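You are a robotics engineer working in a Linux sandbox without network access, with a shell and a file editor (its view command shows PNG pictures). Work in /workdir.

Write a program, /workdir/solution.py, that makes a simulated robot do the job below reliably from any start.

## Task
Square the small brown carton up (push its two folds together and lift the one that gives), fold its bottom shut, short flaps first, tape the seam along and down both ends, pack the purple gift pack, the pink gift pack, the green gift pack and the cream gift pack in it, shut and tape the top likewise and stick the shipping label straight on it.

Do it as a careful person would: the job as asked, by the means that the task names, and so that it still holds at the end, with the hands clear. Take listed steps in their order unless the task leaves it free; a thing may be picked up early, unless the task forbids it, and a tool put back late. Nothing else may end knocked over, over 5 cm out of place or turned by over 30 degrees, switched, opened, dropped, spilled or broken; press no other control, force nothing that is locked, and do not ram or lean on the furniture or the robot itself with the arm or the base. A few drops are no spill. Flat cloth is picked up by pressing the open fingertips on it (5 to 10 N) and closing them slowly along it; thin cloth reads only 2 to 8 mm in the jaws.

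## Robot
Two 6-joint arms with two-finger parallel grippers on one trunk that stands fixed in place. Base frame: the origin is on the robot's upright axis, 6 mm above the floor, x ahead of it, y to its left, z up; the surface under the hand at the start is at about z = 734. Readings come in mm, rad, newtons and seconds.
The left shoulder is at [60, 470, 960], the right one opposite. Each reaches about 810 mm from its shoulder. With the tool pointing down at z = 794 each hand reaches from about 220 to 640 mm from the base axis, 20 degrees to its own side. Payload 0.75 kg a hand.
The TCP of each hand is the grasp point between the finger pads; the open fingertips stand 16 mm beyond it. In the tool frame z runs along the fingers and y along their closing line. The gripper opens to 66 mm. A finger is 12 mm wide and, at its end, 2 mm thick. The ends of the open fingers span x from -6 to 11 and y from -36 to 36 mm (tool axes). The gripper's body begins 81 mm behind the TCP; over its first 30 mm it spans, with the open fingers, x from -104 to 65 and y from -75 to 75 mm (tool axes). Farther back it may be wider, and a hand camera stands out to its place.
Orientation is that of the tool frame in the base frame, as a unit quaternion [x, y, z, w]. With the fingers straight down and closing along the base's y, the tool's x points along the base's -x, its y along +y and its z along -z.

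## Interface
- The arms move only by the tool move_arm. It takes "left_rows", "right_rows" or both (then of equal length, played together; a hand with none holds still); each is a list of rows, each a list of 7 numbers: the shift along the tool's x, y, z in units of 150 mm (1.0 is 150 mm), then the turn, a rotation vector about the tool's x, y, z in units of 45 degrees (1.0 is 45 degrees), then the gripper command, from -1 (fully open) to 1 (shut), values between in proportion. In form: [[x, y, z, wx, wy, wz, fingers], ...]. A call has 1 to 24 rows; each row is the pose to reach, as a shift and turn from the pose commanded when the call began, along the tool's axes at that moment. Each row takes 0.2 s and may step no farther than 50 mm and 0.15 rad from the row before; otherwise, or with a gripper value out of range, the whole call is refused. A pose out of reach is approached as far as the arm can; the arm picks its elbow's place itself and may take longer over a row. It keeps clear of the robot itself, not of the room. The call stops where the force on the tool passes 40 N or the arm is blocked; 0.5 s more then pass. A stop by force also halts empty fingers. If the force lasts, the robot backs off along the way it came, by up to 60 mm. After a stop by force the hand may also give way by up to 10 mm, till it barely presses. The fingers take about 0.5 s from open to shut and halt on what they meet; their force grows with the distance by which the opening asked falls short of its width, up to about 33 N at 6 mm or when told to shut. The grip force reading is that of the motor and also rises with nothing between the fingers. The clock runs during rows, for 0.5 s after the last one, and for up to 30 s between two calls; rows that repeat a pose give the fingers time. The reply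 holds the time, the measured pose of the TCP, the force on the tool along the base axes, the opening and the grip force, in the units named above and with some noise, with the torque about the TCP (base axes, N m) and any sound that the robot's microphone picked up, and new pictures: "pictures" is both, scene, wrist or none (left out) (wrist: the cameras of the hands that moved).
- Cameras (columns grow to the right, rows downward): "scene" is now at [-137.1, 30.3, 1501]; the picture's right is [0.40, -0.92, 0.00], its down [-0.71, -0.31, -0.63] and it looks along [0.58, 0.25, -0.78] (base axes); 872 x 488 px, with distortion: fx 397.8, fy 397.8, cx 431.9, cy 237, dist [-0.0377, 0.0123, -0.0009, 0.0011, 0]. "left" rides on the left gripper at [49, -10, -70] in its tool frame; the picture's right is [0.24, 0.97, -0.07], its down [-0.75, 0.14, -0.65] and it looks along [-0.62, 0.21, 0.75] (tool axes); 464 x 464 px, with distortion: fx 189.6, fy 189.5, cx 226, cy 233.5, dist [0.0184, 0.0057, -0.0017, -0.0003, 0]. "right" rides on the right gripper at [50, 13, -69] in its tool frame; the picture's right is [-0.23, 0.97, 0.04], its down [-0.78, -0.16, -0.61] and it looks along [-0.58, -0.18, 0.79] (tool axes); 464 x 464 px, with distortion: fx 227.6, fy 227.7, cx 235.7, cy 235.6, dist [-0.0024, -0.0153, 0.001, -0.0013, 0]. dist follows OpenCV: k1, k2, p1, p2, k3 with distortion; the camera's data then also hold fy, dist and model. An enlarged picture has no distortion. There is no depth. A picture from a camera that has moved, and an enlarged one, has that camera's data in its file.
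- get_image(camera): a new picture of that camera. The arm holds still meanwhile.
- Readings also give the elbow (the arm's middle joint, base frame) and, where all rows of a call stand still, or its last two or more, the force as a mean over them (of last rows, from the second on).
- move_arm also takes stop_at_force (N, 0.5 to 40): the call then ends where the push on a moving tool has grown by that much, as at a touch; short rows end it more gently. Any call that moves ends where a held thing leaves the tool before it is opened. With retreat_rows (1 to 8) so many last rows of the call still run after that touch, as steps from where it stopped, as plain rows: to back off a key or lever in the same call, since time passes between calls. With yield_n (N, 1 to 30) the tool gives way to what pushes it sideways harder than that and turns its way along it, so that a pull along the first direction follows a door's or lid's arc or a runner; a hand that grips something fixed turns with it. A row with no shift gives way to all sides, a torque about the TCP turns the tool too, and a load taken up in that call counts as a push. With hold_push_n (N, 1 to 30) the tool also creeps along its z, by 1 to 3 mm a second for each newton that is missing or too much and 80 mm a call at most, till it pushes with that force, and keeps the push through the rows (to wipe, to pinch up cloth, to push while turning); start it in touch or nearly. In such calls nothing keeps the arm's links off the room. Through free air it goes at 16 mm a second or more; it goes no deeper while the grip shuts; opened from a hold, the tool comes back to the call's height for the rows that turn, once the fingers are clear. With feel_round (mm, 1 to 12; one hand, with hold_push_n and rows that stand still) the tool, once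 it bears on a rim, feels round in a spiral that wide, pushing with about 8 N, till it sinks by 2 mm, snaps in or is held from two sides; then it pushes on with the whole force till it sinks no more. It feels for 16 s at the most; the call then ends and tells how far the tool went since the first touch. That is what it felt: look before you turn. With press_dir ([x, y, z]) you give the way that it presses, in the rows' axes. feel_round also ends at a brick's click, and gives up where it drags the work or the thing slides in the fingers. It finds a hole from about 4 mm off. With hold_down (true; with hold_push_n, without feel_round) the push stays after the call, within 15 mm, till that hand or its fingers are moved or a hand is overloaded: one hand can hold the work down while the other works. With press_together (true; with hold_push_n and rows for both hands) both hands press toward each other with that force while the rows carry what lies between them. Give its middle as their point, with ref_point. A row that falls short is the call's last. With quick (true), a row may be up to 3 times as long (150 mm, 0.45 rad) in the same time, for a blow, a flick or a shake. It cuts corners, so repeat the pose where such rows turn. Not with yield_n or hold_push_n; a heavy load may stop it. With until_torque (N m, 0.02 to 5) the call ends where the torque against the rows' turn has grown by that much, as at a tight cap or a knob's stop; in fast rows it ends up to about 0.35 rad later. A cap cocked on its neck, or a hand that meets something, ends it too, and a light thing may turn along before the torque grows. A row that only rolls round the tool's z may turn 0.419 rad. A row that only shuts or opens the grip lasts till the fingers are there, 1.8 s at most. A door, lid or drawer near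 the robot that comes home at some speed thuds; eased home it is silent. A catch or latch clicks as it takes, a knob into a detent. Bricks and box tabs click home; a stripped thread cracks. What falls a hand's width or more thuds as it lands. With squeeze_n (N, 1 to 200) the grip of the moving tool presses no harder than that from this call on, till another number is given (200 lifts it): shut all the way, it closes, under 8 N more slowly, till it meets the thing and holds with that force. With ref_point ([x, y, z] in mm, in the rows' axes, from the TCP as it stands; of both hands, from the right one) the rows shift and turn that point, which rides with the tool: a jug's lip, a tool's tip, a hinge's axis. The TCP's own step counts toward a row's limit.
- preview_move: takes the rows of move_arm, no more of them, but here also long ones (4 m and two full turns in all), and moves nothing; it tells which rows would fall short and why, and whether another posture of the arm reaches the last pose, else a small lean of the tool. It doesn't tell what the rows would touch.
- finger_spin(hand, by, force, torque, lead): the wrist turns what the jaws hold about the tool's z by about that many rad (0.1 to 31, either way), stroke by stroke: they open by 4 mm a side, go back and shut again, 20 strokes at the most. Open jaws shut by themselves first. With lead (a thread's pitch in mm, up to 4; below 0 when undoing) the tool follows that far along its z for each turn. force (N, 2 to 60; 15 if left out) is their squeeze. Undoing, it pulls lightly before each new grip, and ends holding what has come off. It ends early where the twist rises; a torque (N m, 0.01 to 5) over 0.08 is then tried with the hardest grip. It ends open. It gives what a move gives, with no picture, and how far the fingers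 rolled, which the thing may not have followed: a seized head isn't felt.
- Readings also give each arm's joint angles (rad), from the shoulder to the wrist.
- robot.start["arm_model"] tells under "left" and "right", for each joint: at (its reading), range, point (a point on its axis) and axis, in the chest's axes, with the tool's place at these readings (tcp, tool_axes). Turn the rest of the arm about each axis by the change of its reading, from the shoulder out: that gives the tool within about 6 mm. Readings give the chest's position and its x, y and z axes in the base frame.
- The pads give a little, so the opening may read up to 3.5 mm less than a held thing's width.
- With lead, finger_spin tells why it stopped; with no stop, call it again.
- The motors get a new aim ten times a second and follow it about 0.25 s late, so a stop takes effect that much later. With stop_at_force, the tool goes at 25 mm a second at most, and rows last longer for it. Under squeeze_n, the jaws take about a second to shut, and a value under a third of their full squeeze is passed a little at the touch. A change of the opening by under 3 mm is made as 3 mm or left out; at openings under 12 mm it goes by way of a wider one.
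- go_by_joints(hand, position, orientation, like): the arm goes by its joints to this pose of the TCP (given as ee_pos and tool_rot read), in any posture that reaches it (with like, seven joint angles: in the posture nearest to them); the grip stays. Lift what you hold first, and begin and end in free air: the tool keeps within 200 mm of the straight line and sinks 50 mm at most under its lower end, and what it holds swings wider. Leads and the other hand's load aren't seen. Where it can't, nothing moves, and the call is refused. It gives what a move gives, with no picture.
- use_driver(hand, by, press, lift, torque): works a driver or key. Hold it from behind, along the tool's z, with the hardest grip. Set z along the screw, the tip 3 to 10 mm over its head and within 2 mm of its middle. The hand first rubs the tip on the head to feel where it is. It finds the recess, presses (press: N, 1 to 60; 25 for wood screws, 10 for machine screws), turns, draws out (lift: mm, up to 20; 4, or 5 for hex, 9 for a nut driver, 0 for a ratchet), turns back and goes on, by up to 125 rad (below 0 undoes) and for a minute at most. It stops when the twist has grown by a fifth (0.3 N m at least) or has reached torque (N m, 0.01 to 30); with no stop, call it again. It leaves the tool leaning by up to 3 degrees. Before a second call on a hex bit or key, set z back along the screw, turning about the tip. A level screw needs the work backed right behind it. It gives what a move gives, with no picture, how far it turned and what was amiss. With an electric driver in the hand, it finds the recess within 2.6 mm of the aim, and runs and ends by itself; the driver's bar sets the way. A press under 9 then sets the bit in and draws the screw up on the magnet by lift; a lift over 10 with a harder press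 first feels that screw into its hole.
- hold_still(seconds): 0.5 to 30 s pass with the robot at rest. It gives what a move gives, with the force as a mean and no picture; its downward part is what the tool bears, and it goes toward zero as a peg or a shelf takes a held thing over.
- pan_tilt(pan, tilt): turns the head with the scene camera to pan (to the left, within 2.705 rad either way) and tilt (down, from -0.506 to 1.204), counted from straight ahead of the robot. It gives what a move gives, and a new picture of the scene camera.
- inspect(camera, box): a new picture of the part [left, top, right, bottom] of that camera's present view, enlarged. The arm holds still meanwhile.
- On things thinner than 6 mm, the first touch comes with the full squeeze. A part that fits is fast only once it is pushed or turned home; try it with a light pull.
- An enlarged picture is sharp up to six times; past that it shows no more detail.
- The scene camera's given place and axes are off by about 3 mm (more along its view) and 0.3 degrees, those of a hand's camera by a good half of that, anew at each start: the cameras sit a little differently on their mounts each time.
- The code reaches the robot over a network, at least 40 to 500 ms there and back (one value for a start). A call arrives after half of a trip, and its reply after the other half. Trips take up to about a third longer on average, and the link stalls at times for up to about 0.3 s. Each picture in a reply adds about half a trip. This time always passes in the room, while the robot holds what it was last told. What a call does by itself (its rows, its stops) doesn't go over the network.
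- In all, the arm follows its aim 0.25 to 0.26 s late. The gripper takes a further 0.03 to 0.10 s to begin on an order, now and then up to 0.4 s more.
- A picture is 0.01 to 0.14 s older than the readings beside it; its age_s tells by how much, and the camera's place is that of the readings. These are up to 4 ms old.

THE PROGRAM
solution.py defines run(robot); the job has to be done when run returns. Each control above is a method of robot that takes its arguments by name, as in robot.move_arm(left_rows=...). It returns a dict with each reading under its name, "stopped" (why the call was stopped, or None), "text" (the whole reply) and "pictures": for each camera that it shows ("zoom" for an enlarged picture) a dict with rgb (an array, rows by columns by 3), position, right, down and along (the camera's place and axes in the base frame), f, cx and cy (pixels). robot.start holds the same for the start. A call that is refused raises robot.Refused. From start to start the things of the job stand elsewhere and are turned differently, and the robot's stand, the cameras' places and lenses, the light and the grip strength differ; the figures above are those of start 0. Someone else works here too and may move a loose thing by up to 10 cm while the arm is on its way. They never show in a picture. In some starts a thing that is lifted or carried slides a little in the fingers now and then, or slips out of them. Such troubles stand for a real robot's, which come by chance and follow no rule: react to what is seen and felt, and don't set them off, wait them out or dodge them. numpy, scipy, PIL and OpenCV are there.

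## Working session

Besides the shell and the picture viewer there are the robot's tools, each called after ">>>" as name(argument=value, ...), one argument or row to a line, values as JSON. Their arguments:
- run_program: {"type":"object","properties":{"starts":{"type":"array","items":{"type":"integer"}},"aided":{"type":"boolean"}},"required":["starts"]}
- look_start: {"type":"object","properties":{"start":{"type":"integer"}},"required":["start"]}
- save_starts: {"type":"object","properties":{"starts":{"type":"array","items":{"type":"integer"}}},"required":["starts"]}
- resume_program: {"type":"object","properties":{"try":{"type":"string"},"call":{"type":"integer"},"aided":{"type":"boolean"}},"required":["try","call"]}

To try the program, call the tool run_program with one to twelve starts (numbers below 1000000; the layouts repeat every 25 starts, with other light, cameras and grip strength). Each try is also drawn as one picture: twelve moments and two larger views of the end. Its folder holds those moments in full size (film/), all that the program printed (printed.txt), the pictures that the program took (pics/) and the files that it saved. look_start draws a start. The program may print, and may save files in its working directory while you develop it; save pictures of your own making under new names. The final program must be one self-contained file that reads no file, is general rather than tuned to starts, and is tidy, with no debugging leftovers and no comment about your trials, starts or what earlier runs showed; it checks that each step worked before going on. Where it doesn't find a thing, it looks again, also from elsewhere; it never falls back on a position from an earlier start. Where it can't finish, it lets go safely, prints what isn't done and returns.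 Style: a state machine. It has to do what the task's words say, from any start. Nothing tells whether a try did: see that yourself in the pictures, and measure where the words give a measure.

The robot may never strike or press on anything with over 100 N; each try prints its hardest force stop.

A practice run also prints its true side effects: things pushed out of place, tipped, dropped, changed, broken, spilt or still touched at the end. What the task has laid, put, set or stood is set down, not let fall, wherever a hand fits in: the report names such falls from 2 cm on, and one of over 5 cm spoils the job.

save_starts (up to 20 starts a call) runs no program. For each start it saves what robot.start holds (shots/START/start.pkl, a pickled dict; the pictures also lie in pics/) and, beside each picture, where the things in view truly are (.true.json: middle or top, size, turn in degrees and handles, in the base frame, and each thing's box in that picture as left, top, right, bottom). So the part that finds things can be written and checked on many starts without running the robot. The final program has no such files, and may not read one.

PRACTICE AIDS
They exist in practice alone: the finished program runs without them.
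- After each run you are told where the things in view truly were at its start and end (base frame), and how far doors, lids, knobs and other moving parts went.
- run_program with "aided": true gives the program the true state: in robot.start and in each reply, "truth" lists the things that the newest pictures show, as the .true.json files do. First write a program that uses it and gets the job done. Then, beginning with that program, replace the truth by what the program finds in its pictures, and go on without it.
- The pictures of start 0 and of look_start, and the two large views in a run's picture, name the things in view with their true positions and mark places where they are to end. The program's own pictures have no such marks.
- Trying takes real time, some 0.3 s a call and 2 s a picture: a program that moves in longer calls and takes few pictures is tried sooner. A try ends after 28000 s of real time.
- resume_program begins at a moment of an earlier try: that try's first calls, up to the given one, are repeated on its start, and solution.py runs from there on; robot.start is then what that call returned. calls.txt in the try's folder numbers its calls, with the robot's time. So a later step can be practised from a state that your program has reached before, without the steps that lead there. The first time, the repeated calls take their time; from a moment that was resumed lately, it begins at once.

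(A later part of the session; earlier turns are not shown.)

```bash
cd /workdir && cat src/a_geometry.py src/b_arms.py
```

```text
import collections
import contextlib
import copy
import itertools
import math
import re
from dataclasses import dataclass, replace

import cv2
import numpy as np
from scipy import ndimage
from scipy.spatial.transform import Rotation

X, Y, Z = np.eye(3)
OPEN, SHUT = -1.0, 1.0
TIP = np.array([2.0, 0.0, 16.0])
CORNERS = np.array([(*corner, 1.0) for corner in itertools.product((-1, 1), repeat=3)])


# ---------------------------------------------------------------- geometry

def vec(*values):
    return np.array(values, float)


def unit(v):
    v = np.asarray(v, float)
    return v / np.linalg.norm(v, axis=-1, keepdims=True)


def cos(degrees):
    return math.cos(math.radians(degrees))


def sin(degrees):
    return math.sin(math.radians(degrees))


def heading(v):
    return math.degrees(math.atan2(v[1], v[0]))


def wrapped(angle, period=360.0):
    return (angle + period / 2) % period - period / 2


def turn(axis, degrees):
    return from_rotvec(unit(axis) * math.radians(degrees))


def from_rotvec(v):
    return cv2.Rodrigues(np.asarray(v, float))[0]


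def rotvec(matrix):
    return Rotation.from_matrix(matrix).as_rotvec()


def aim(z, x=None, y=None):
    """Axes with the given z, and with x or y as near as can be to the given one."""
    z = unit(z)
    if x is None:
        x = np.cross(y, z)
    x = unit(x - z * (z @ x))
    return np.column_stack([x, np.cross(z, x), z])


class Pose:
    """A frame: its origin p (mm) and its axes, the columns of R."""

    def __init__(self, p=(0, 0, 0), R=None):
        self.p = np.array(p, float)
        self.R = np.eye(3) if R is None else np.array(R, float)

    @staticmethod
    def placing(local, at, R):
        """The frame with axes R whose point `local` lies at `at`."""
        return Pose(at - R @ np.asarray(local, float), R)

    def __matmul__(self, other):
        if isinstance(other, Pose):
            return Pose(self.p + self.R @ other.p, self.R @ other.R)
        return np.asarray(other, float) @ self.R.T + self.p

    @property
    def yaw(self):
        return heading(self.R[:, 0])

    def inverse(self):
        return Pose(-self.R.T @ self.p, self.R.T)

    def shifted(self, by):
        return Pose(self.p + by, self.R)

    def turned(self, axis, degrees, about=None):
        about = self.p if about is None else about
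        R = turn(axis, degrees)
        return Pose(about + R @ (self.p - about), R @ self.R)

    def toward(self, other, part):
        return Pose(self.p + part * (other.p - self.p),
                    self.R @ from_rotvec(part * rotvec(self.R.T @ other.R)))

    def gap(self, other):
        """Distance (mm) and angle (rad) to another frame."""
        return np.linalg.norm(other.p - self.p), np.linalg.norm(rotvec(self.R.T @ other.R))


def level(x, y, z, yaw=0.0):
    return Pose((x, y, z), turn(Z, yaw))


def block(pose, size):
    """A cuboid, as the 3 x 4 matrix that maps the cube from -1 to 1 onto it."""
    return np.column_stack([pose.R * np.asarray(size) / 2, pose.p])


def box(xs, ys, zs):
    """The cuboid that spans these ranges."""
    spans = np.array([xs, ys, zs], float)
    return block(Pose(spans.mean(1)), np.abs(spans[:, 1] - spans[:, 0]))


def wire(points):
    """A line through the points, as cuboids with no thickness."""
    points = np.asarray(points, float)
    return [np.column_stack([(b - a) / 2, 0 * a, 0 * a, (a + b) / 2]) for a, b in zip(points, points[1:])]


def loop(points):
    return wire([*points, points[0]])


def circle(centre, radius, count):
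    return np.array([vec(*centre) + radius * turn(Z, 360 * k / count)[:, 0] for k in range(count)])


def moved(pose, blocks):
    blocks = pose.R @ np.reshape(blocks, (-1, 3, 4))
    blocks[..., 3] += pose.p
    return list(blocks)


def lattice(blocks, spacing=25.0):
    """Points all through some cuboids."""
    points = []
    for solid in blocks:
        cuts = [np.linspace(-1, 1, math.ceil(2 * half / spacing) + 1) for half in np.linalg.norm(solid[:, :3], axis=0)]
        points.append(np.array(list(itertools.product(*cuts, [1.0]))) @ solid.T)
    return np.concatenate(points)


def distances(points, blocks):
    """For each cuboid, the distance of the nearest point; below zero if one is inside."""
    blocks = np.asarray(blocks)
    halves = np.linalg.norm(blocks[:, None, :, :3], axis=2)
    beyond = np.abs((points - blocks[:, None, :, 3]) @ blocks[:, :, :3]) / halves - halves
    return (np.linalg.norm(np.maximum(beyond, 0), axis=2) + np.minimum(beyond.max(2), 0)).min(1)


def between(ways, mm, rad):
    """Fill in lists of poses, in step with each other, so that no step is longer than given."""
    tracks = {key: [] for key in ways}
    for legs in zip(*(zip(way, way[1:]) for way in ways.values())):
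        count = max(1, math.ceil((np.array([a.gap(b) for a, b in legs]) / (mm, rad)).max()))
        for track, (a, b) in zip(tracks.values(), legs):
            track += [a.toward(b, (k + 1) / count) for k in range(count)]
    return tracks

# ---------------------------------------------------------------- arms

class Trouble(Exception):
    """A step did not work."""


class Arm:
    """One arm: its kinematics, the zero errors and the lag of its joints, and its commanded pose."""

    UPPER, FORE, HAND, CROOK = 305.8, 300.0, 199.7, 0.1959
    LOW = vec(-3.05, -1.81, 0.22, -3.05, -1.83, -3.05)
    HIGH = vec(3.05, 1.22, 3.10, 3.05, 2.19, 3.05)
    LAG = vec(0.004, 0.001, 0.001, 0.004, 0.005, 0.004)
    SOFT = vec(0.0, 5.5, 3.0, 15.0, 10.0, 40.0) * 1e-6
    PARKED = vec(0, -0.45, 1.95, 0, 1.64, 0)
    BODY = [box((-35, 20), (-75, 75), (-105, -81)), box((20, 64), (-24, 24), (-105, -67)),
            box((-110, -35), (-22, 22), (-134, -92)), box((-30, 30), (-30, 30), (-228, -105))]
    BODY_POINTS = lattice(BODY)
    FINGER_EDGE = np.array([(13.7, 43.7, -4), (10.1, 33.6, 16), (0.3, 33.1, 16), (-16.3, 37.7, -30)])

    def __init__(self, side, reply):
        self.side = side
        sign = -1.0 if side == "left" else 1.0
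        self.signs = vec(sign, 1, 1, sign, 1, sign)
        self.shoulder = vec(60, -470 * sign, 960)
        self.zero = np.zeros(6)
        self.camera_offset = np.zeros(3)
        self.grip, self.load, self.held = OPEN, 0.0, []
        self.read(reply)
        self.command = self.goal = self.reading
        self.astray = False

    def read(self, reply):
        quaternion = reply[self.side + "_tool_rot"]
        self.reading = Pose(reply[self.side + "_ee_pos"], Rotation.from_quat(quaternion).as_matrix())
        self.motors = self.solve(self.reading, np.delete(reply[self.side + "_joint angles"], 2))
        self.force = np.array(reply[self.side + "_force"])
        self.width, self.squeeze = reply[self.side + "_width"], reply[self.side + "_finger_force"]

    @property
    def joints(self):
        return self.motors + self.zero

    @property
    def pose(self):
        return self.forward(self.joints)

    def chain(self, joints):
        """The frames of the upper arm, the forearm, the wrist and the tool."""
        q = joints * self.signs
        waist = from_rotvec(Z * q[0])
        upper = Pose(self.shoulder, waist @ from_rotvec(Y * (q[1] + self.CROOK)))
        fore = Pose(upper @ (0, 0, self.UPPER), waist @ from_rotvec(Y * (q[1] + q[2])) @ from_rotvec(Z * q[3]))
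        wrist = fore @ Pose((0, 0, self.FORE), from_rotvec(Y * q[4]))
        return upper, fore, wrist, wrist @ Pose((0, 0, self.HAND), from_rotvec(Z * q[5]))

    def forward(self, joints):
        return self.chain(joints)[-1]

    def finger_blocks(self):
        steps = (((-12, 18), 11, 14), ((-34, -12), 19, 34), ((-77, -34), 30, 54))
        inner = self.width / 2 + 1
        return moved(self.pose, [box((-x, x), (k * inner, k * (inner + y)), zs) for zs, x, y in steps for k in (1, -1)])

    def blocks(self):
        """Cuboids that hold the whole arm."""
        upper, fore, _, tool = self.chain(self.joints)
        half = self.width / 2
        hand = [box((-10, 18), (-half - 14, half + 14), (-8, 22)), box((-30, 30), (-half - 36, half + 36), (-81, -8))]
        hand += [solid * np.r_[1 + 6 / np.linalg.norm(solid[:, :3], axis=0), 1] for solid in self.BODY]
        return [*moved(upper, box((-55, 55), (-50, 50), (-130, 345))),
                *moved(fore, box((-42, 42), (-48, 48), (-40, 325))), *moved(tool, hand)]

    def points(self, width):
        """Points of the hand and of what it holds, in the tool's frame."""
        rims = ((0, 2, 16), (10, 2, 16), (-8, 12, -5), (14, 12, -5), (-17, 22, -30), (20, 22, -30), (0, 36, -60))
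        fingers = [(x, side * (width / 2 + y), z) for x, y, z in rims for side in (1, -1)]
        return np.concatenate([self.BODY_POINTS, fingers, *([lattice(self.held)] if self.held else [])])

    def droop(self, joints):
        """How far the joints sag under the arm's weight and its load, and how far friction holds them back."""
        upper, fore, wrist, tool = self.chain(joints)
        axes = np.array([Z, upper.R[:, 1], upper.R[:, 1], fore.R[:, 2], fore.R[:, 1], tool.R[:, 2]])
        origins = np.array([upper.p, upper.p, fore.p, wrist.p, wrist.p, wrist.p])

        def levers(point):
            return np.cross(axes, point - origins)[:, 2] * self.signs * self.SOFT

        own = (4.5 * levers(wrist.p) + 3.6 * levers(tool.p)) * vec(1, 1, 0.8, 0.2, 0.2, 0)
        held = self.load * levers(tool @ (-60, 0, 20))
        return 0.85 * own + held, self.LAG + 0.9 * np.abs(own) + 0.25 * np.abs(held)

    def postures(self, pose):
        """The joint angles for a pose, with the wrist bent either way."""
        w = pose.p - self.HAND * pose.R[:, 2] - self.shoulder
        a, b = self.UPPER, self.FORE
        bend = math.acos(np.clip((w @ w - a * a - b * b) / (2 * a * b), -1, 1))
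        lean = math.atan2(math.hypot(w[0], w[1]), w[2]) - math.atan2(b * math.sin(bend), a + b * math.cos(bend))
        base = [math.atan2(w[1], w[0]), lean - self.CROOK, bend + self.CROOK]
        M = (from_rotvec(Z * base[0]) @ from_rotvec(Y * (lean + bend))).T @ pose.R
        wrist = vec(math.atan2(M[1, 2], M[0, 2]), math.acos(np.clip(M[2, 2], -1, 1)), math.atan2(M[2, 1], -M[2, 0]))
        flipped = wrapped(vec(wrist[0] + math.pi, -wrist[1], wrist[2] + math.pi), 2 * math.pi)
        return [np.r_[base, q] * self.signs for q in (wrist, flipped)]

    def solve(self, pose, near):
        """The joint angles for a pose, in the posture nearest to `near`."""
        both = [near + wrapped(q - near, 2 * math.pi) for q in self.postures(pose)]
        return min(both, key=lambda q: np.abs(q - near).sum())

    def leeway(self, way, joints):
        """How far (rad) the joints stay from their ends, and the wrist from straight, on a way that begins so."""
        track = [joints]
        for pose in between({self: way}, 40.0, 0.15)[self]:
            track.append(self.solve(pose, track[-1]))
        track = np.array(track) - self.zero
        jerk = np.abs(np.diff(track, axis=0)).max(initial=0.0)
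        bend = track[:, 2].min() + self.zero[2] - self.LOW[2] - 0.08
        return min((track - self.LOW).min(), (self.HIGH - track).min(), np.abs(track[:, 4]).min() - 0.15, 1.0 - jerk, bend)

    def commands(self, poses, start=None):
        """Poses to command so that the lagging joints pass through the given ones."""
        q = self.solve(start or self.pose, self.joints)
        lead = self.solve(self.command, self.motors) + self.zero - q
        out = []
        for pose in poses:
            step = self.solve(pose, q) - q
            q = q + step
            sag, lag = self.droop(q)
            full = sag + np.sign(step) * lag
            lead = sag + (lead - sag) * np.exp(-np.abs(step).max() / 0.08)
            span = np.where((full - lead) * step > 0, 0.004, 0.05)
            lead = lead + (full - lead) * (1 - np.exp(-np.abs(step) / span))
            out.append(self.forward(q - self.zero + lead))
        return out

    def rows(self, commands, grips):
        back = self.command.inverse()
        steps = [back @ pose for pose in commands]
        return [[*(s.p / 150).tolist(), *(rotvec(s.R) / (math.pi / 4)).tolist(), float(g)] for s, g in zip(steps, grips)]

    def halted(self, on_line, commands):
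        """Work out what is commanded after a stop."""
        self.command = self.reading
        if on_line and len(commands) > 1:
            along = commands[-1].p - commands[-2].p
            part = (self.reading.p - commands[-1].p) @ along / max(along @ along, 1e-6)
            self.command = commands[-1].shifted(part * along)


def opening(width):
    """The gripper command for this many millimetres."""
    return 1 - width / 33


class Rig:
    """The robot's controls, in terms of poses in the base frame. `obstacles()` gives cuboids to keep clear of."""

    PLATFORM = box((-100, 178), (-800, 800), (780, 833))

    def __init__(self, robot, obstacles):
        self.robot, self.obstacles = robot, obstacles
        self.arms = self.left, self.right = Arm("left", robot.start), Arm("right", robot.start)
        self.heard = ""

    def call(self, name, **arguments):
        try:
            reply = getattr(self.robot, name)(**arguments)
        except self.robot.Refused as refusal:
            raise Trouble(f"the robot refused: {refusal}") from refusal
        if "left_ee_pos" in reply:
            for arm in self.arms:
                arm.read(reply)
        self.heard += "".join(re.findall("heard:.*", reply["text"]))
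        return reply

    def move(self, ways, mm=35.0, rad=0.12, grip=None, onward=False, **options):
        """Move arms through their lists of poses, in step. True if a stop that was asked for ended it.

        With `onward` a way begins at the last goal and not where the arm is, so a push is kept up."""
        ways = {arm: [arm.goal if onward else arm.pose, *(way if isinstance(way, list) else [way])] for arm, way in ways.items()}
        for arm, way in ways.items():
            arm.goal, arm.grip = way[-1], arm.grip if grip is None else grip
        return self.play({arm: arm.commands(track, ways[arm][0]) for arm, track in between(ways, mm, rad).items()}, **options)

    def play(self, commands, ease=None, **options):
        """Send commanded poses as rows, split so that no row and no call is too long. `ease` is the grip at the end."""
        tracks = between({arm: [arm.command, *poses] for arm, poses in commands.items()}, 45.0, 0.14)
        while any(tracks.values()):
            grips = {arm: np.linspace(arm.grip, arm.grip if ease is None else ease, len(track) + 1)[1:25]
                     for arm, track in tracks.items()}
            rows = {arm.side + "_rows": arm.rows(track[:24], grips[arm]) for arm, track in tracks.items()}
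            reply = self.call("move_arm", **rows, **options)
            why = reply["stopped"] or "".join(re.findall(".*out of reach.*", reply["text"]))
            done = int(next(iter(re.findall(r"row (\d+)", why)), 24))
            for arm in self.arms:
                sent = [arm.command, *tracks.get(arm, [])[:done]]
                arm.command, arm.grip = sent[-1], grips.get(arm, [arm.grip])[:done][-1]
                arm.astray |= f"{arm.side} hand out of reach" in reply["text"]
                if reply["stopped"]:
                    arm.halted("row's line" in why, sent)
            if "row's line" in why:
                return True
            if why and not ("left the tool" in why and not any(arm.held for arm in tracks)):
                raise Trouble(why.split(";")[0])
            tracks = {arm: track[done - bool(why):] for arm, track in tracks.items()}
        return False

    def settle(self, goals, within=1.5):
        """Correct what is left between the arms and their goals."""
        for _ in range(2):
            off = {arm: goal for arm, goal in goals.items() if arm.pose.gap(goal)[0] > within}
            if off:
                self.move(off)

    def fingers(self, arms, grip, **options):
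        for arm in arms:
            arm.grip = grip
        self.play({arm: [arm.command] * 3 for arm in arms}, **options)

    def touch(self, arm, by):
        """Go slowly until the tool meets something firm. True if it did."""
        return self.move({arm: arm.pose.shifted(by)}, mm=3.0, stop_at_force=10.0)

    def press(self, arm, newtons):
        """Lean down on what the hand touches."""
        for _ in range(6):
            missing = newtons - arm.force[2]
            if missing > 2:
                self.play({arm: [arm.command.shifted(-Z * min(8, missing / 1.3) * k / 3) for k in (1, 2, 3)]})

    def clearance(self, arm, poses, obstacles, width):
        """How far the hand stays from each obstacle on its way through the poses."""
        points = arm.points(width)
        return np.min([distances(pose @ points, obstacles) for pose in [poses[0], *between({arm: poses}, 30.0, 0.2)[arm]]], axis=0)

    def travel(self, arm, joints):
        """Go by the joints, on the shortest of a few routes that keeps clear of everything.

        Rows cannot steer a nearly straight wrist, so the arm swings across such stretches where it can."""
        start = arm.joints
        obstacles = [*self.obstacles(), *(self.right if arm is self.left else self.left).blocks()]

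        def drawn_back(q, part):
            return np.r_[q[:3] + part * (arm.PARKED[:3] - q[:3]), q[3:]]

        def room(route):
            return self.clearance(arm, [arm.forward(q) for q in route], obstacles, arm.width)

        wanted = np.minimum(np.minimum(room([start]), room([joints])) - 2, 30)
        routes = []
        for a, b in sorted(itertools.product((0, 0.3, 0.6, 1), repeat=2), key=sum):
            stops = [start, drawn_back(start, a), drawn_back(joints, b), joints]
            route = [q for p, r in zip(stops, stops[1:]) for q in np.linspace(p, r, math.ceil(np.abs(r - p).max() / 0.09) + 1)[1:]]
            routes.append(((room(route or [joints]) - wanted).min(), route))
            if routes[-1][0] >= 0:
                break
        for straight, leg in itertools.groupby(max(routes, key=lambda r: r[0])[1], lambda q: abs(q[4]) < 0.3):
            leg = list(leg)
            if straight:
                with contextlib.suppress(Trouble):
                    self.swing(arm, leg[-1])
                    continue
            self.play({arm: arm.commands([arm.forward(q) for q in leg])})
        if arm.astray or np.abs(arm.joints - joints).max() > 0.5:
            self.swing(arm, joints)

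    def swing(self, arm, joints):
        """Let the robot take the arm into this posture; after that the commanded pose is known for sure."""
        pose = arm.forward(joints - arm.zero)
        reply = self.call("go_by_joints", hand=arm.side, position=pose.p.tolist(),
                          orientation=Rotation.from_matrix(pose.R).as_quat().tolist(),
                          like=np.insert(joints - arm.zero, 2, 0.0).tolist())
        arm.command, arm.astray = arm.reading if reply["stopped"] else pose, False

    def begin(self, arm, *ways, ample=0.25):
        """Travel to the beginning of the way that suits the arm best, the earlier the better, and give that way.

        Leeway beyond `ample` counts for nothing."""
        options = [(way, q, arm.leeway(way, q), 0.003 * rank + 0.04 * ample * np.abs(q - arm.joints).sum())
                   for rank, way in enumerate(ways) for q in arm.postures(way[0])]
        options = [option for option in options if option[2] > 0]
        if not options:
            raise Trouble(f"the {arm.side} hand does not reach there")
        way, joints, _, _ = max(options, key=lambda option: min(option[2], ample) - option[3])
        self.travel(arm, joints)
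        return way

    def park(self, *arms):
        for arm in arms:
            if arm.astray or np.abs(arm.joints - arm.PARKED).max() > 0.1:
                self.travel(arm, arm.PARKED)
```

```bash
cd /workdir && cat src/c_vision.py src/d_things.py
```

```text
# ---------------------------------------------------------------- pictures

class View:
    """A picture and the camera that took it. `screens` are cuboids that may hide things from it."""

    OPPONENT = np.array([[0.33, 0.34, 0.33], [1.5, -1.5, 0.0], [0.5, 0.5, -1.0]], np.float32)

    def __init__(self, picture, correction=Pose(), screens=()):
        axes = np.column_stack([picture["right"], picture["down"], picture["along"]])
        self.frame = correction @ Pose(picture["position"], axes)
        self.focal = vec(picture["f"], picture.get("fy", picture["f"]))
        self.centre = vec(picture["cx"], picture["cy"])
        self.dist = np.array(picture.get("dist", np.zeros(5)), float)
        self.tones = np.log(picture["rgb"].astype(np.float32) + 12) @ self.OPPONENT.T
        self.size = vec(*self.tones.shape[1::-1])
        self.screens = moved(self.frame.inverse(), screens)

    def behind(self, blocks):
        """This view with more screens."""
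        screened = copy.copy(self)
        screened.screens = [*self.screens, *moved(self.frame.inverse(), blocks)]
        return screened

    def unprinted(self, point):
        """This view without the thin dark lines on things as far away as the point."""
        plain = copy.copy(self)
        patch = np.ones((2 * math.ceil(self.scale(point) + 0.5) + 1,) * 2, np.uint8)
        colours = cv2.GaussianBlur(self.tones, (0, 0), 0.7) @ np.linalg.inv(self.OPPONENT.T)
        plain.tones = cv2.morphologyEx(colours, cv2.MORPH_CLOSE, patch) @ self.OPPONENT.T
        return plain

    def pixels(self, points):
        seen = (points - self.frame.p) @ self.frame.R
        x, y = (np.clip(seen[..., k] / np.maximum(seen[..., 2], 1.0), -1.6, 1.6) for k in (0, 1))
        k1, k2, p1, p2, k3 = self.dist
        r = x * x + y * y
        gain = 1 + r * (k1 + r * (k2 + r * k3))
        bent = [x * gain + 2 * p1 * x * y + p2 * (r + 2 * x * x), y * gain + 2 * p2 * x * y + p1 * (r + 2 * y * y)]
        return np.stack(bent, -1) * self.focal + self.centre

    def holds(self, pixels):
        return np.all((pixels > 4) & (pixels < self.size - 5), axis=-1)

    def scale(self, points):
        """Pixels to a millimetre at these points."""
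        return self.focal[0] / np.maximum((points - self.frame.p) @ self.frame.R[:, 2], 1.0)

    def at(self, pixels, image=None):
        image = self.tones if image is None else image
        flat = pixels.reshape(-1, 2).astype(np.float32)
        padded = np.resize(flat, (len(flat) // 1024 + 1, 1024, 2))
        values = cv2.remap(image, padded, None, cv2.INTER_LINEAR, borderMode=cv2.BORDER_REPLICATE)
        return values.reshape(-1, *image.shape[2:])[:len(flat)].reshape(pixels.shape[:-1] + image.shape[2:])

    def sees(self, points, blocks=()):
        """Which points lie in the picture with nothing in front of them."""
        free = self.holds(self.pixels(points))
        for solid in [*blocks, *moved(self.frame, self.screens)]:
            halves = np.linalg.norm(solid[:, :3], axis=0)
            if halves.min() > 0:
                back, bound = solid[:, :3] / halves ** 2, 1 - 0.4 / halves
                start, ray = (points - solid[:, 3]) @ back, (self.frame.p - points) @ back + 1e-9
                ends = np.stack([(-bound - start) / ray, (bound - start) / ray])
                free &= np.maximum(ends.min(0).max(-1), 0) > np.minimum(ends.max(0).min(-1), 1)
        return free

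    def hidden(self):
        """An image that is 1 where a screen stands."""
        image = np.zeros(self.tones.shape[:2], np.float32)
        for solid in moved(self.frame, self.screens):
            corners = CORNERS @ solid.T
            if ((corners - self.frame.p) @ self.frame.R[:, 2]).min() > 0:
                cv2.fillConvexPoly(image, cv2.convexHull(self.pixels(corners).astype(np.int32)), 1.0)
        return image

    def strips(self, segments, count):
        """Pixels along each segment, and the step of one millimetre across it."""
        ends = self.pixels(segments)
        run = ends[..., 1, :] - ends[..., 0, :] + 1e-6
        parts = (np.arange(count)[:, None] + 0.5) / count
        across = unit(run)[..., ::-1] * (1, -1) * self.scale(segments.mean(-2))[..., None]
        return ends[..., :1, :] + parts * run[..., None, :], across

    def contrast(self, segments, blurred, width):
        """From 0 to 1: how plainly the picture has an edge along each segment."""
        along, across = self.strips(segments, 3)
        side = width * across[..., None, :]
        step = np.linalg.norm((self.at(along + side, blurred) - self.at(along - side, blurred)).mean(-2), axis=-1)
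        return step / (step + 0.12) * self.holds(along[..., 1, :])

    def edges(self, segments, reach):
        """For each segment the edge within `reach` mm: its pixel, the way across it and its strength."""
        along, across = self.strips(segments, 16)
        offsets = np.linspace(-1, 1, 41) * (reach + 2 / np.linalg.norm(across, axis=-1, keepdims=True))
        profile = self.at(along[:, None] + offsets[:, :, None, None] * across[:, None, None]).mean(2)
        slope = np.linalg.norm(ndimage.gaussian_filter1d(profile, 2.0, axis=1, order=1, mode="nearest"), axis=-1)
        best = (slope * np.exp(-np.linspace(-1, 1, 41) ** 2)).argmax(1)
        rows = np.arange(len(best))
        for _ in range(4):
            near = np.clip(best[:, None] + (-1, 0, 1), 0, 40)
            best = near[rows, slope[rows[:, None], near].argmax(1)]
        step = 7 * slope[rows, best]
        return along.mean(1) + offsets[rows, best, None] * across, across, step ** 2 / (step ** 2 + 0.05 ** 2)


class Outline:
    """The pieces of some cuboids' edges that a view shows."""

    def __init__(self, view, blocks, piece=24.0):
        owners, ends = [], []
        for index, solid in enumerate(blocks):
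            halves = np.linalg.norm(solid[:, :3], axis=0)
            corners = ((-1, -1), (-1, 1), (1, -1), (1, 1)) if halves.min() > 0 else ((0, 0),)
            for axis in np.flatnonzero(halves > 3):
                cuts = np.linspace(-1, 1, max(1, round(2 * halves[axis] / piece)) + 1)
                pieces = [[(a, *corner), (b, *corner)] for a, b in zip(cuts, cuts[1:]) for corner in corners]
                ends.append(np.roll(pieces, axis, -1))
                owners += [index] * len(pieces)
        self.owners, self.ends = np.array(owners), np.insert(np.concatenate(ends), 3, 1.0, axis=-1)
        segments = self.of(blocks)
        seen = view.sees(segments.mean(1), blocks)
        sight = unit(segments.mean(1) - view.frame.p)
        seen &= np.abs((unit(segments[:, 1] - segments[:, 0]) * sight).sum(1)) < 0.95
        self.owners, self.ends = self.owners[seen], self.ends[seen]

    def of(self, blocks):
        return np.einsum("kij,kej->kei", np.asarray(blocks)[self.owners], self.ends)


def grid(reach_x, reach_y, step):
    xs, ys = (np.arange(-round(r / step), round(r / step) + 1) * step for r in (reach_x, reach_y))
    return np.stack(np.broadcast_arrays(xs[:, None], ys, 0.0), -1).reshape(-1, 3)


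def search(view, shape, places, yaws, step, paint=()):
    """Where among the places, and how turned, a shape best matches a picture: the score and the frame.

    The score is that of its edges, times that of `paint`: pairs of the shape's points and an image of
    how well each pixel would suit them. What is hidden counts little."""
    middle = places.mean(0)
    blurred = cv2.GaussianBlur(view.tones, (0, 0), max(0.6, 0.35 * step * view.scale(middle)))
    shown = 1 - cv2.dilate(view.hidden(), None, iterations=round(step * view.scale(middle)))
    bare = copy.copy(view)
    bare.screens = []

    def mean(values, points):
        seen = view.at(view.pixels(points), shown)
        return (values * seen).mean(1) / (0.2 + 0.8 * seen.mean(1))

    best = []
    for yaw in yaws:
        frame, shifts, scores = level(*middle, yaw), places - middle, np.ones(len(places))
        for points, image in paint:
            spots = frame @ points + shifts[:, None]
            scores *= mean(view.at(view.pixels(spots), image), spots)
        shifts, scores = (values[scores >= 0.4 * scores.max()] for values in (shifts, scores))
        segments = Outline(bare, moved(frame, shape), 40.0).of(moved(frame, shape)) + shifts[:, None, None]
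        scores *= mean(view.contrast(segments, blurred, 0.7 * step), segments.mean(-2)) / (1 + 4 / segments.shape[1])
        best.append((scores.max(), frame.shifted(shifts[scores.argmax()])))
    return max(best, key=lambda found: found[0])


def fit(views, build, guess, spread, reaches=(7.0, 4.0, 2.0, 1.2), head_start=0.0):
    """Adjust the numbers that `build` turns into cuboids till their edges lie on those of the pictures.

    Gives the numbers and the share of the edges that were found."""
    guess, spread = np.array(guess, float), np.array(spread, float)
    numbers = guess + head_start
    for reach in reaches:
        blocks = build(numbers)
        outlines = [(view, Outline(view, blocks)) for view in views]
        found = [(view, line, *view.edges(line.of(blocks), reach)) for view, line in outlines if len(line.owners)]
        if not found:
            return numbers, 0.0
        weights = np.concatenate([f[4] for f in found])

        def misses(trial):
            built = np.asarray(build(trial))
            return np.concatenate([((view.pixels(line.of(built)).mean(1) - spot) * across).sum(1) / (across ** 2).sum(1)
                                   for view, line, spot, across, _ in found])

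        miss = misses(numbers)
        slopes = np.column_stack([(misses(numbers + nudge) - miss) / 0.01 for nudge in np.diag(0.01 * spread)])
        change = np.zeros(len(numbers))
        for _ in range(12):
            trust = weights / ((0.35 * reach) ** 2 + (miss + slopes @ change) ** 2)
            change = np.linalg.solve(slopes.T * trust @ slopes + np.eye(len(change)),
                                     (guess - numbers) / spread - slopes.T @ (trust * miss))
        numbers = numbers + change * spread
    return numbers, (weights * (np.abs(misses(numbers)) < reach)).sum() / (len(weights) + 3)


# ---------------------------------------------------------------- the things' shapes

@dataclass(frozen=True, eq=False)
class Carton:
    """The carton. Its frame lies amid the walls, y along the long ones, z toward the upper flaps.

    `corner` is the angle between the walls; `upper` tells how far each flap of SIDES is folded in;
    `tape`, where there is some on the lid, how far it lies beside the seam and askew to it."""

    frame: Pose
    corner: float = 90.0
    upper: tuple = (0.0, 0.0, 0.0, 0.0)
    lower: float = 0.0
    tape: tuple = ()

    LONG, SHORT, CARD, FLAP, SLOT, LID = 240.0, 170.0, 3.5, 86.0, 6.0, 52.3
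    SIDES = {"left": 47.0, "right": 47.0, "front": 50.5, "back": 50.5}

    @staticmethod
    def lying(base, corner):
        """The carton as it lies on its front wall; `base` is on the table under that wall's middle."""
        middle = vec(sin(corner), -cos(corner), 0) * Carton.SHORT / 2 + X * Carton.CARD
        return Carton(base @ Pose(R=aim(-X, y=Y)) @ Pose(middle), corner)

    @property
    def seam(self):
        """The frame amid the shut lid, x along the seam."""
        return self.frame @ level(0, 0, self.LID, -90)

    def folded(self, folds):
        return replace(self, upper=tuple(folds.get(index, fold) for index, fold in enumerate(self.upper)))

    def hinge(self, side):
        """The frame of an upper flap's crease: x along it, y inward, z up."""
        across = vec(sin(self.corner), -cos(self.corner), 0)
        sign = 1 if side in ("right", "front") else -1
        if side in ("left", "right"):
            middle, inward = -sign * Y * self.LONG / 2, sign * vec(-across[1], across[0], 0)
        else:
            middle, inward = -sign * across * self.SHORT / 2, sign * X
        axes = np.column_stack([(inward[1], -inward[0], 0), inward, Z])
        return self.frame @ Pose(middle - inward * self.CARD / 2 + Z * self.SIDES[side], axes)

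    def blocks(self):
        """Four upper flaps, four walls and four lower flaps, each in the order of SIDES, and the tape."""
        uppers, walls, lowers = [], [], []
        for (side, height), fold in zip(self.SIDES.items(), self.upper):
            crease = self.hinge(side)
            width = self.SHORT if side in ("left", "right") else self.LONG
            size, out = (width - self.SLOT, self.CARD, self.FLAP), Pose(Z * self.FLAP / 2)
            uppers.append(block(crease @ Pose(R=turn(X, -fold)) @ out, size))
            walls.append(block(crease @ Pose(-Z * height), (width, self.CARD, 2 * height)))
            lowers.append(block(crease @ Pose(-2 * Z * height, turn(X, 180 + self.lower)) @ out, size))
        tape = [block(self.seam @ level(0, self.tape[0], 0, self.tape[1]), (self.LONG + 8, 48, 5))] if self.tape else []
        return uppers + walls + lowers + tape

    def on_flap(self, side, fold, out, along, tip, axes):
        """The hand with its point `tip` on a flap's outside, `out` mm from the crease; `axes` are in the crease's frame."""
        spot = (along, self.CARD / 2 + out * sin(fold) - self.CARD * cos(fold), out * cos(fold) + self.CARD * sin(fold))
        return self.hinge(side) @ Pose.placing(tip, spot, axes)

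    def pinch(self, side, along, out, facing, lean=0.0, fold=0.0):
        """The hand with a flap between its fingers."""
        axes = aim(X * sin(lean) - Z * cos(lean), x=X * facing)
        return self.hinge(side) @ Pose(R=turn(X, -fold)) @ Pose.placing((0, 0, 16), (along, 0, out), axes)

    def pad(self, side, fold, out, along, facing, tilt, lean, width=4.0):
        """The hand with the pad of its outer finger on a flap."""
        axes = turn(X, -tilt) @ aim(X * sin(lean) - Z * cos(lean), x=X * facing)
        return self.on_flap(side, fold, out, along, (0, facing * width / 2, 16), axes)

    def fork(self, side, fold, out, along, facing, slope=None, swing=0.0):
        """The open hand with one finger on a flap; with no slope given, the other backs the wall under it."""
        if slope is None:
            slope = min(75.0, math.degrees(math.acos((out * sin(fold) - self.CARD * cos(fold) + 7.5) / 67)))
        axes = aim(vec(0, sin(slope), -cos(slope)), x=X * facing) @ turn(Y, swing)
        return self.on_flap(side, fold, out, along, (2, -34 * facing, 16), axes)

    def poke(self, fold, out, along, slope):
        """The shut hand, slanting in from behind, with its tip on the back flap."""
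        return self.on_flap("back", fold, out, along, (-4, 0, 16), aim(vec(0, sin(slope), -cos(slope)), x=Z))


class Pack:
    """A gift pack. Its frame lies amid its top, x along it. The tones are counted from white."""

    SIZE = vec(138, 47.5, 35)
    TONES = {"purple": (-0.3, 0.23, -0.34), "pink": (-0.22, 0.48, -0.04),
             "green": (-0.35, -0.48, 0.02), "cream": (-0.12, 0.07, 0.17)}

    @staticmethod
    def shape(size):
        return [block(Pose(-Z * size[2] / 2), size)]


class Gun:
    """The tape gun's shape. Its frame lies amid the roll: x away from the handle, z up as it lies."""

    HEIGHT = 29.0
    ROLLER, RIM, HANDLE = vec(105.5, -60.5, 0), vec(105, -72, -27), vec(-75, -29, -1)
    SHAPE = [box((-189, -61), (-40, -18), (-15, 13)), *loop(circle((0, 0, 24), 54.0, 28)),
             *loop(circle((0, 0, 24), 37.7, 24)), *loop(circle(ROLLER + 25 * Z, 12.5, 8))]
    BULK = [box((-190, -60), (-41, -17), (-16, 16)), box((40, 105), (-60, -20), (-29, 26)), box((93, 118), (-73, -48), (-29, 26)),
            *(block(level(0, 0, 0, yaw), (108, 45, 58)) for yaw in (0, 45, 90, 135))]
    GRIP = Pose.placing((2, 0, 16), (-76, -29, -15), aim(X * sin(2) - Z * cos(2), y=-Y))
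    RED = np.array([*circle((0, 0, 24), 24, 8), *[(x, -29, 15) for x in range(-180, -75, 14)]])


class Label:
    """The label on its feeder. Its frame lies amid the label, x along it and into the feeder."""

    HEIGHT, LENGTH, WIDTH = 75.0, 114.0, 76.0
    EDGE = loop(CORNERS[[0, 2, 6, 4], :3] * (LENGTH / 2, WIDTH / 2, 0))
    FEEDER = box((-24, 82), (-58.5, 58.5), (-HEIGHT, -1))
    WHITE = np.array([(x, y, 0) for x in (-45, -15, 15, 45) for y in (-30, 0, 30)])
    DARK = np.array([*[(x, y, 0) for x in (-5, 25, 55) for y in (-48, 48)], (70, -30, 0), (70, 0, 0), (70, 30, 0)])
```

```bash
cd /workdir && cat src/e_finding.py src/f_bench.py
```

```text
# ---------------------------------------------------------------- finding things

def ramp(values, low, high):
    return np.clip((values - low) / (high - low), 0, 1).astype(np.float32)


def likely(view, places, image, share=0.4):
    """Those places round which the image is strong."""
    strength = view.at(view.pixels(places), cv2.GaussianBlur(image, (0, 0), 12 * view.scale(places.mean(0))))
    return places[strength >= share * strength.max()]


def slide(views, shape, frame, reaches=(7.0, 4.0, 2.0, 1.2), rise=0.01):
    """Refine the place and the turn of a rigid thing that stands level, and its height within about `rise` mm."""
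    def placed(numbers):
        return frame.turned(Z, numbers[3]).shifted(numbers[:3])

    numbers, share = fit(views, lambda n: moved(placed(n), shape), (0, 0, 0, 0), (15, 15, rise, 10), reaches)
    return placed(numbers), share


def white_tone(view, table):
    """The tone of white paper, from the brightest things at the back of the bench."""
    tones = view.at(view.pixels(grid(250, 400, 8) + (720, 50, table)), cv2.GaussianBlur(view.tones, (0, 0), 1.0))
    return np.median(tones[tones[:, 0] >= np.percentile(tones[:, 0], 92)], axis=0)


def likeness(view, tone, spread):
    apart = (cv2.GaussianBlur(view.tones, (0, 0), 1.2) - tone) / spread
    return np.exp(-0.5 * (apart ** 2).sum(-1)).astype(np.float32)


def dark_lines(view, places):
    """An image that is strong near thin dark lines, such as slots and print."""
    patch = np.ones((2 * round(6 * view.scale(places.mean(0))) + 1,) * 2, np.uint8)
    lines = cv2.morphologyEx(cv2.GaussianBlur(view.tones[..., 0], (0, 0), 0.6), cv2.MORPH_BLACKHAT, patch)
    return 0.15 + ramp(cv2.dilate(lines, patch), 0.08, 0.3)


def find_flat_carton(view, white, places):
    brown = likeness(view, white + (-0.5, 0.25, 0.33), (0.3, 0.15, 0.14))
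    slots = np.array([(x, -50, 8) for x in (-125, -100, -75, 75, 100, 125)])
    paint = [(grid(120, 180, 30) - 85 * Y, brown), (slots, dark_lines(view, places))]
    shape = Carton.lying(Pose(), 2).blocks()
    _, base = search(view, shape, places, range(-48, 49, 4), 12, paint)
    return search(view, shape, grid(10, 10, 5) + base.p, base.yaw + np.arange(-4, 4.1), 5, paint)


def find_pack(view, tone, size, places):
    suits = likeness(view, tone, (0.2, 0.12, 0.08))
    around = np.array([*[(x, y, 0) for x in (-40, 0, 40) for y in (-45, 45)], (-90, 0, 0), (90, 0, 0)])
    paint = [(grid(56, 16, 16), suits), (around, 1 - suits), (grid(36, 4, 6), dark_lines(view, places))]
    return search(view, Pack.shape(size), likely(view, places, suits, 0.2), range(-90, 90, 9), 6, paint)


def find_gun(view, places):
    red = ramp(view.tones[..., 1], 0.7, 1.2)
    return search(view, Gun.SHAPE, likely(view, places, red, 0.6), range(-180, 180, 5), 7, [(Gun.RED, red)])


def find_label(view, places):
    tones = cv2.GaussianBlur(view.tones, (0, 0), 1.0)
    middle = np.median(view.at(view.pixels(places))[:, 0])
    white, dark = ramp(tones[..., 0], middle, middle + 0.4), ramp(tones[..., 0], middle, middle - 0.4)
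    paint = [(Label.WHITE, white), (Label.DARK, dark)]
    return search(view, [*Label.EDGE, Label.FEEDER], likely(view, places, white), range(-48, 49, 8), 7, paint)


def label_stands_out(view, label):
    """How much brighter it is where the label would be than round that place."""
    inside, outside = (np.median(view.at(view.pixels(label @ points))[:, 0]) for points in (Label.WHITE, Label.DARK))
    return inside - outside


def find_stuck_label(view, place):
    """The label near its place on the lid, and the share of its edges found."""
    label = max((place.shifted(by) for by in grid(40, 40, 8)),
                key=lambda frame: view.at(view.pixels(frame @ grid(54, 36, 6)))[:, 0].mean())
    label, share = slide([view.unprinted(label.p)], Label.EDGE, label, (14, 9, 5, 3, 2))
    return label, share * (label_stands_out(view, label) > 0.25)


def find_lying_carton(views, base, reach):
    """The base and the corner angle of a half open carton near `base`, and the share of its edges found."""
    corners = range(2, 63, 6)
    for step in (10, 4):
        yaws = base.yaw + np.arange(-3, 4) * step / 2.5
        found = [(*search(views[0], Carton.lying(Pose(), corner).blocks(), grid(reach, reach, step) + base.p, yaws, step), corner)
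                 for corner in corners]
        _, base, corner = max(found, key=lambda f: f[0])
        reach, corners = 12, np.arange(max(2, corner - 4), corner + 5, 2)
    numbers, share = fit(views, lambda n: Carton.lying(level(*n[:4]), n[4]).blocks(),
                         (*base.p, base.yaw, corner), (10, 10, 0.2, 5, 5))
    return level(*numbers[:4]), numbers[4], share


def find_carton(views, guess, reach, loose):
    """A standing carton within `reach` mm of a guess, and the share of its edges found.

    The flaps numbered in `loose` are looked for anew; the others are about as in the guess."""
    view, frame = views[0], guess.frame
    corners = [guess.corner] if abs(guess.corner - 90) < 5 else np.arange(max(8, guess.corner - 30), guess.corner + 31, 5)
    for step in (8, 4) if reach > 30 else (4,):
        turns = round(reach / step / 1.5)
        found = [(*search(view, replace(guess, frame=Pose(), corner=corner).blocks(), grid(reach, reach, step) + frame.p,
                          frame.yaw + np.arange(-turns, turns + 1) * step / 2.5, step), corner) for corner in corners]
        _, frame, corner = max(found, key=lambda f: f[0])
        reach, corners = 12, [c for c in corners if abs(c - corner) < 9]
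    carton = replace(guess, frame=frame, corner=corner)
    for index in loose:
        carton = find_flap(view, carton, index)

    def build(numbers):
        return Carton(level(*numbers[:4]), numbers[4], tuple(numbers[5:9]), guess.lower, tuple(numbers[9:]))

    numbers, share = fit(views, lambda n: build(n).blocks(), (*frame.p, frame.yaw, corner, *carton.upper, *guess.tape),
                         (10, 10, 0.2, 5, 3, 2, 2, 2, 2, 5, 2)[:9 + len(guess.tape)])
    return build(numbers), share


def find_flap(view, carton, index):
    """The carton with one upper flap folded as far as the picture shows."""
    blurred = cv2.GaussianBlur(view.tones, (0, 0), 1.5 * view.scale(carton.frame.p))
    found = []
    for change in range(-45, 46, 3):
        trial = carton.folded({index: carton.upper[index] + change})
        blocks = trial.blocks()[:8]
        edges = Outline(view, [blocks[index]]).of([blocks[index]])
        edges = edges[view.sees(edges.mean(1), blocks)]
        found.append(((view.contrast(edges, blurred, 3.0) - 0.4).sum() / (len(edges) + 8) - 0.001 * abs(change), trial))
    return max(found, key=lambda f: f[0])[1]


def find_held(views, shape, frame, pivot, spread):
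    """A thing in a hand, which may have slid and turned about `pivot`: its frame and the share of its edges found."""
    def placed(numbers):
        return frame @ Pose.placing(pivot, pivot + numbers[:3], from_rotvec(np.radians(numbers[3:])))

    trials = [vec(x, 0, 0, 0, pitch, 0) for x in np.linspace(-2, 2, 5) * spread[0] for pitch in np.arange(-30, 45, 2.0)]
    scores = np.zeros(len(trials))
    for view in views:
        outline = Outline(view, moved(frame, shape))
        edges = np.array([outline.of(moved(placed(trial), shape)) for trial in trials])
        scores += view.contrast(edges, cv2.GaussianBlur(view.tones, (0, 0), 3.0), 3.0).sum(1)
    numbers, share = fit(views, lambda n: moved(placed(n), shape), trials[scores.argmax()], spread, (7, 5, 3, 2, 1.5))
    return placed(numbers), share


def find_band(view, gun):
    """How far along its roller's axis a held gun lies off, by the edges of its band of tape, and how plain these are."""
    spots = gun @ (np.linspace(0.6, 1, 9)[:, None, None] * Gun.ROLLER + np.arange(-50, 51)[:, None] * Z)
    warmth = view.at(view.pixels(spots))[..., 1:].sum(-1).mean(0)
    scores = np.correlate(warmth, np.repeat((-1, 1, 0, 1, -1), (8, 8, 33, 8, 8)) / 16)
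    return scores.argmax() - len(scores) // 2, scores.max()


def find_tape(view, face, places):
    """For places along a face's x axis: whether there is tape to the left of it, and whether to the right."""
    spots = face @ np.array([[(x, y, 0) for y in (-60, 60, -7, 7)] for x in places], float)
    warmth = view.at(view.pixels(spots), cv2.GaussianBlur(view.tones, (0, 0), 1.5))[..., 1:].sum(-1)
    card = np.median(warmth[:, :2], axis=0).max()
    return warmth[:, 2:] > card + 0.25


def camera_offset(arm, views):
    """How far a hand's camera truly sits from its given place, by the open fingers in views in the tool's frame."""
    edges = [piece for side in (1, -1) for piece in wire(arm.FINGER_EDGE * (1, side, 1))]
    return fit(views, lambda by: moved(Pose(-by), edges), (0, 0, 0), (2, 2, 2), (5, 3, 2, 1, 0.5))[0]


def wrist_error(arm, motors, view, blocks):
    """The turns of the wrist's three joints that best lay one hand picture on the things."""
    _, fore, wrist, tool = arm.chain(motors)
    axes = np.array([fore.R[:, 2], fore.R[:, 1], tool.R[:, 2]]) * arm.signs[3:, None]
    edges = Outline(view, blocks, 40.0).of(blocks) - wrist.p
    blurred, best = cv2.GaussianBlur(view.tones, (0, 0), 2.0), np.zeros(3)
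    for steps, width in ((np.arange(-10, 10.1, 1.25), 7.0), (np.arange(-1.5, 1.6, 0.5), 4.0)):
        trials = best + np.radians(list(itertools.product(steps, repeat=3)))
        turned = np.einsum("nij,kej->nkei", Rotation.from_rotvec(-trials @ axes).as_matrix(), edges) + wrist.p
        best = trials[view.contrast(turned, blurred, width).sum(1).argmax()]
    return best


def calibrate(sightings, blocks):
    """The zero errors of the arms' joints, and the shift of the things, that make hand pictures match the things.

    A sighting is an arm, the readings of its joints, and a view taken at them. One that disagrees is left out."""
    arms = list(dict.fromkeys(arm for arm, _, _ in sightings))
    mounts = [arm.forward(motors).inverse() @ view.frame for arm, motors, view in sightings]

    def build(numbers):
        errors = numbers[3:].reshape(-1, 6)
        for (arm, motors, view), mount, play in zip(sightings, mounts, errors[len(arms):]):
            view.frame = arm.forward(motors + errors[arms.index(arm)] + play) @ mount
        return moved(Pose(numbers[:3]), blocks)

    singly = np.concatenate([np.zeros(3 + 6 * len(arms)), *[(0, 0, 0, *wrist_error(*sighting, blocks)) for sighting in sightings]])
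    spread = np.r_[5, 5, 4, np.radians([1, 1, 1, 3, 3, 3] * len(arms) + [0.15, 0.15, 0.2, 0.3, 0.3, 0.3] * len(sightings))]
    numbers, share = fit([view for _, _, view in sightings], build, 0 * singly, spread, (12, 12, 9, 6, 4, 2.5, 2), singly)
    errors = numbers[3:].reshape(-1, 6)
    plays = np.linalg.norm(errors[len(arms):], axis=1)
    if plays.max() > 0.025 and len(sightings) > 3 * len(arms):
        build(0 * numbers)
        return calibrate([sighting for sighting, play in zip(sightings, plays) if play < plays.max()], blocks)
    return dict(zip(arms, errors)), numbers[:3], share


class Eyes:
    """The cameras' pictures as views in the frame that the arms work in."""

    AHEAD, ASIDE = (0.0, 0.87), ((0.35, 0.8), (-0.35, 0.8))

    def __init__(self, rig):
        self.rig = rig
        self.shift = np.zeros(3)
        self.wide = None

    def view(self, picture):
        platform = moved(Pose(self.shift + 8 * X), Rig.PLATFORM)
        return View(picture, Pose(self.shift), [*platform, *self.rig.left.blocks(), *self.rig.right.blocks()])

    def scene(self, head=None):
        reply = self.rig.call("pan_tilt", pan=head[0], tilt=head[1]) if head else self.rig.call("get_image", camera="scene")
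        self.wide = self.view(reply["pictures"]["scene"])
        return self.wide

    def close(self, blocks, margin=40.0):
        """An enlarged view of some cuboids."""
        corners = np.concatenate([CORNERS @ solid.T for solid in blocks])
        pixels, margin = self.wide.pixels(corners), margin * self.wide.scale(corners.mean(0))
        low = np.clip(pixels.min(0) - margin, 0, self.wide.size - 40)
        high = np.clip(pixels.max(0) + margin, low + 30, self.wide.size - 1)
        return self.view(self.rig.call("inspect", camera="scene", box=[int(v) for v in (*low, *high)])["pictures"]["zoom"])

    def wrist(self, arm):
        picture = self.rig.call("get_image", camera=arm.side)["pictures"][arm.side]
        return View(picture, arm.pose @ Pose(arm.camera_offset) @ arm.reading.inverse(), arm.finger_blocks())

    def seek(self, name, finder):
        """What the finder finds in the scene; where it finds nothing, the head turns to look again."""
        found = finder(self.scene())
        for head in self.ASIDE:
            if found is None:
                found = finder(self.scene(head))
                self.scene(self.AHEAD)
        if found is None:
            raise Trouble(f"the {name} is not to be seen")
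        return found


class Bench:
    """What is known of the bench and the things on it. The see_ methods bring it up to date."""

    USUAL_HEIGHT = 738.0
    SIDE_WALL = box((-400, 1000), (600, 700), (600, 1700))

    def __init__(self, eyes):
        self.eyes = eyes
        self.table, self.gape = self.USUAL_HEIGHT, 2.0
        self.white = self.base = self.carton = self.gun = self.label = None
        self.packs, self.pack_size = {}, Pack.SIZE

    def pack_blocks(self):
        return [solid for frame in self.packs.values() for solid in moved(frame, Pack.shape(self.pack_size))]

    def neighbours(self):
        """Cuboids for all that stands round the carton."""
        blocks = [Rig.PLATFORM, self.SIDE_WALL, *self.pack_blocks()]
        if self.gun:
            blocks += moved(self.gun, Gun.BULK)
        if self.label:
            back_row = box((self.label.p[0] + 130, 1200), (-900, 900), (600, self.table + 330))
            blocks += [*moved(self.label, Label.FEEDER), back_row]
        return blocks

    def obstacles(self):
        top = box((100, 1000), (-900, 900), (600, self.table))
        return [top, *self.neighbours(), *(self.carton.blocks() if self.carton else [])]

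    def roomiest(self, liked, frames, points):
        """Of the frames, the one nearest to `liked` that keeps these points of it clear of the neighbours."""
        neighbours = self.neighbours()
        return max(frames, key=lambda f: min(12, distances(f @ points, neighbours).min()) - vec(*f.gap(liked)) @ (0.1, 20))

    def see_all(self, measure_table=False):
        self.see_flat_carton(measure_table)
        self.pack_size = np.median([self.see_pack(colour) for colour in Pack.TONES], axis=0)
        self.see_gun()
        self.see_label()

    def see_flat_carton(self, measure_table=False):
        def finder(view):
            places = grid(180, 240, 10) + (420, 90, self.table)
            for _ in range(4):
                base = find_flat_carton(view, self.white, places)[1]
                base, share = slide([self.eyes.close(moved(base, shape), 25)], shape, base, (10, 7, 4, 2, 1.2), 10 if measure_table else 0.1)
                if share > 0.43:
                    return base
                places = places[np.linalg.norm(places - base.p, axis=1) > 40]
            return None

        shape = Carton.lying(Pose(), self.gape).blocks()
        self.base = self.eyes.seek("flat carton", finder)
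        self.carton, self.table = Carton.lying(self.base, self.gape), self.base.p[2]

    def see_lying_carton(self):
        for reach in (50, 130):
            view = self.eyes.close(Carton.lying(self.base, 25).blocks(), reach)
            base, corner, share = find_lying_carton([view], self.base, reach)
            if share > 0.4:
                self.base, self.gape, self.carton = base, corner, Carton.lying(base, corner)
                return
        self.see_flat_carton()

    def see_carton(self, guess=None, loose=(), reach=24):
        guess = guess or self.carton
        carton, share = find_carton([self.eyes.close(guess.blocks(), reach)], guess, reach, loose)
        if share < 0.5:
            farther = find_carton([self.eyes.close(guess.blocks(), 120)], guess, 120, loose)
            carton, share = max((carton, share), farther, key=lambda found: found[1])
        if share < 0.4:
            raise Trouble("the carton does not look as it should")
        self.carton = carton
        return carton

    def see_one_of(self, *guesses):
        """Find the carton, which may be in any of these shapes; each comes with the flaps that may stand otherwise."""
        for reach in (24, 120):
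            view = self.eyes.close([solid for guess, _ in guesses for solid in guess.blocks()], reach)
            carton, share = max((find_carton([view], guess, reach, loose) for guess, loose in guesses), key=lambda found: found[1])
            if share > 0.5:
                break
        return self.see_carton(carton)

    def pack_in(self, view, colour):
        """The frame and the size of a pack that lies on the bench, or None."""
        places = grid(290, 420, 6) + (490, 230, self.table + self.pack_size[2])
        score, top = find_pack(view.behind(self.carton.blocks()), self.white + Pack.TONES[colour], self.pack_size, places)

        def frame(numbers):
            return level(*numbers[:2], self.table + numbers[5], numbers[2])

        close = self.eyes.close(moved(top, Pack.shape(self.pack_size))).behind(self.carton.blocks()).unprinted(top.p)
        numbers, share = fit([close], lambda n: moved(frame(n), Pack.shape(n[3:] - 2 * Z)),
                             (*top.p[:2], top.yaw, *self.pack_size), (15, 15, 10, 5, 2, 2), (10, 7, 4, 2, 1.2))
        return (frame(numbers), numbers[3:]) if score > 0.1 and share > 0.4 else None

    def see_pack(self, colour):
        self.packs[colour], size = self.eyes.seek(f"{colour} gift pack", lambda view: self.pack_in(view, colour))
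        return size

    def see_gun(self):
        def finder(view):
            score, gun = find_gun(view, grid(250, 300, 6) + (480, -330, self.table + Gun.HEIGHT))
            gun, share = slide([self.eyes.close(moved(gun, Gun.BULK))], Gun.SHAPE, gun, (12, 7, 4, 2, 1.2))
            return gun if score > 0.15 and share > 0.45 else None

        self.gun = self.eyes.seek("tape gun", finder)

    def see_label(self):
        def finder(view):
            score, label = find_label(view, grid(200, 300, 7) + (630, -200, self.table + Label.HEIGHT))
            label, share = slide([self.eyes.close(moved(label, Label.EDGE))], Label.EDGE, label)
            return label if score > 0.3 and share > 0.5 else None

        self.label = self.eyes.seek("shipping label", finder)

    def still_there(self, arm, shape, frame, rise=0.01):
        """Where the hand's own camera sees a thing that should lie at `frame`."""
        found, share = slide([self.eyes.wrist(arm).unprinted(frame.p)], shape, frame, (14, 10, 7, 4, 2, 2), rise)
        if share < 0.35:
            raise Trouble("a thing is no longer where it was")
        return found
```

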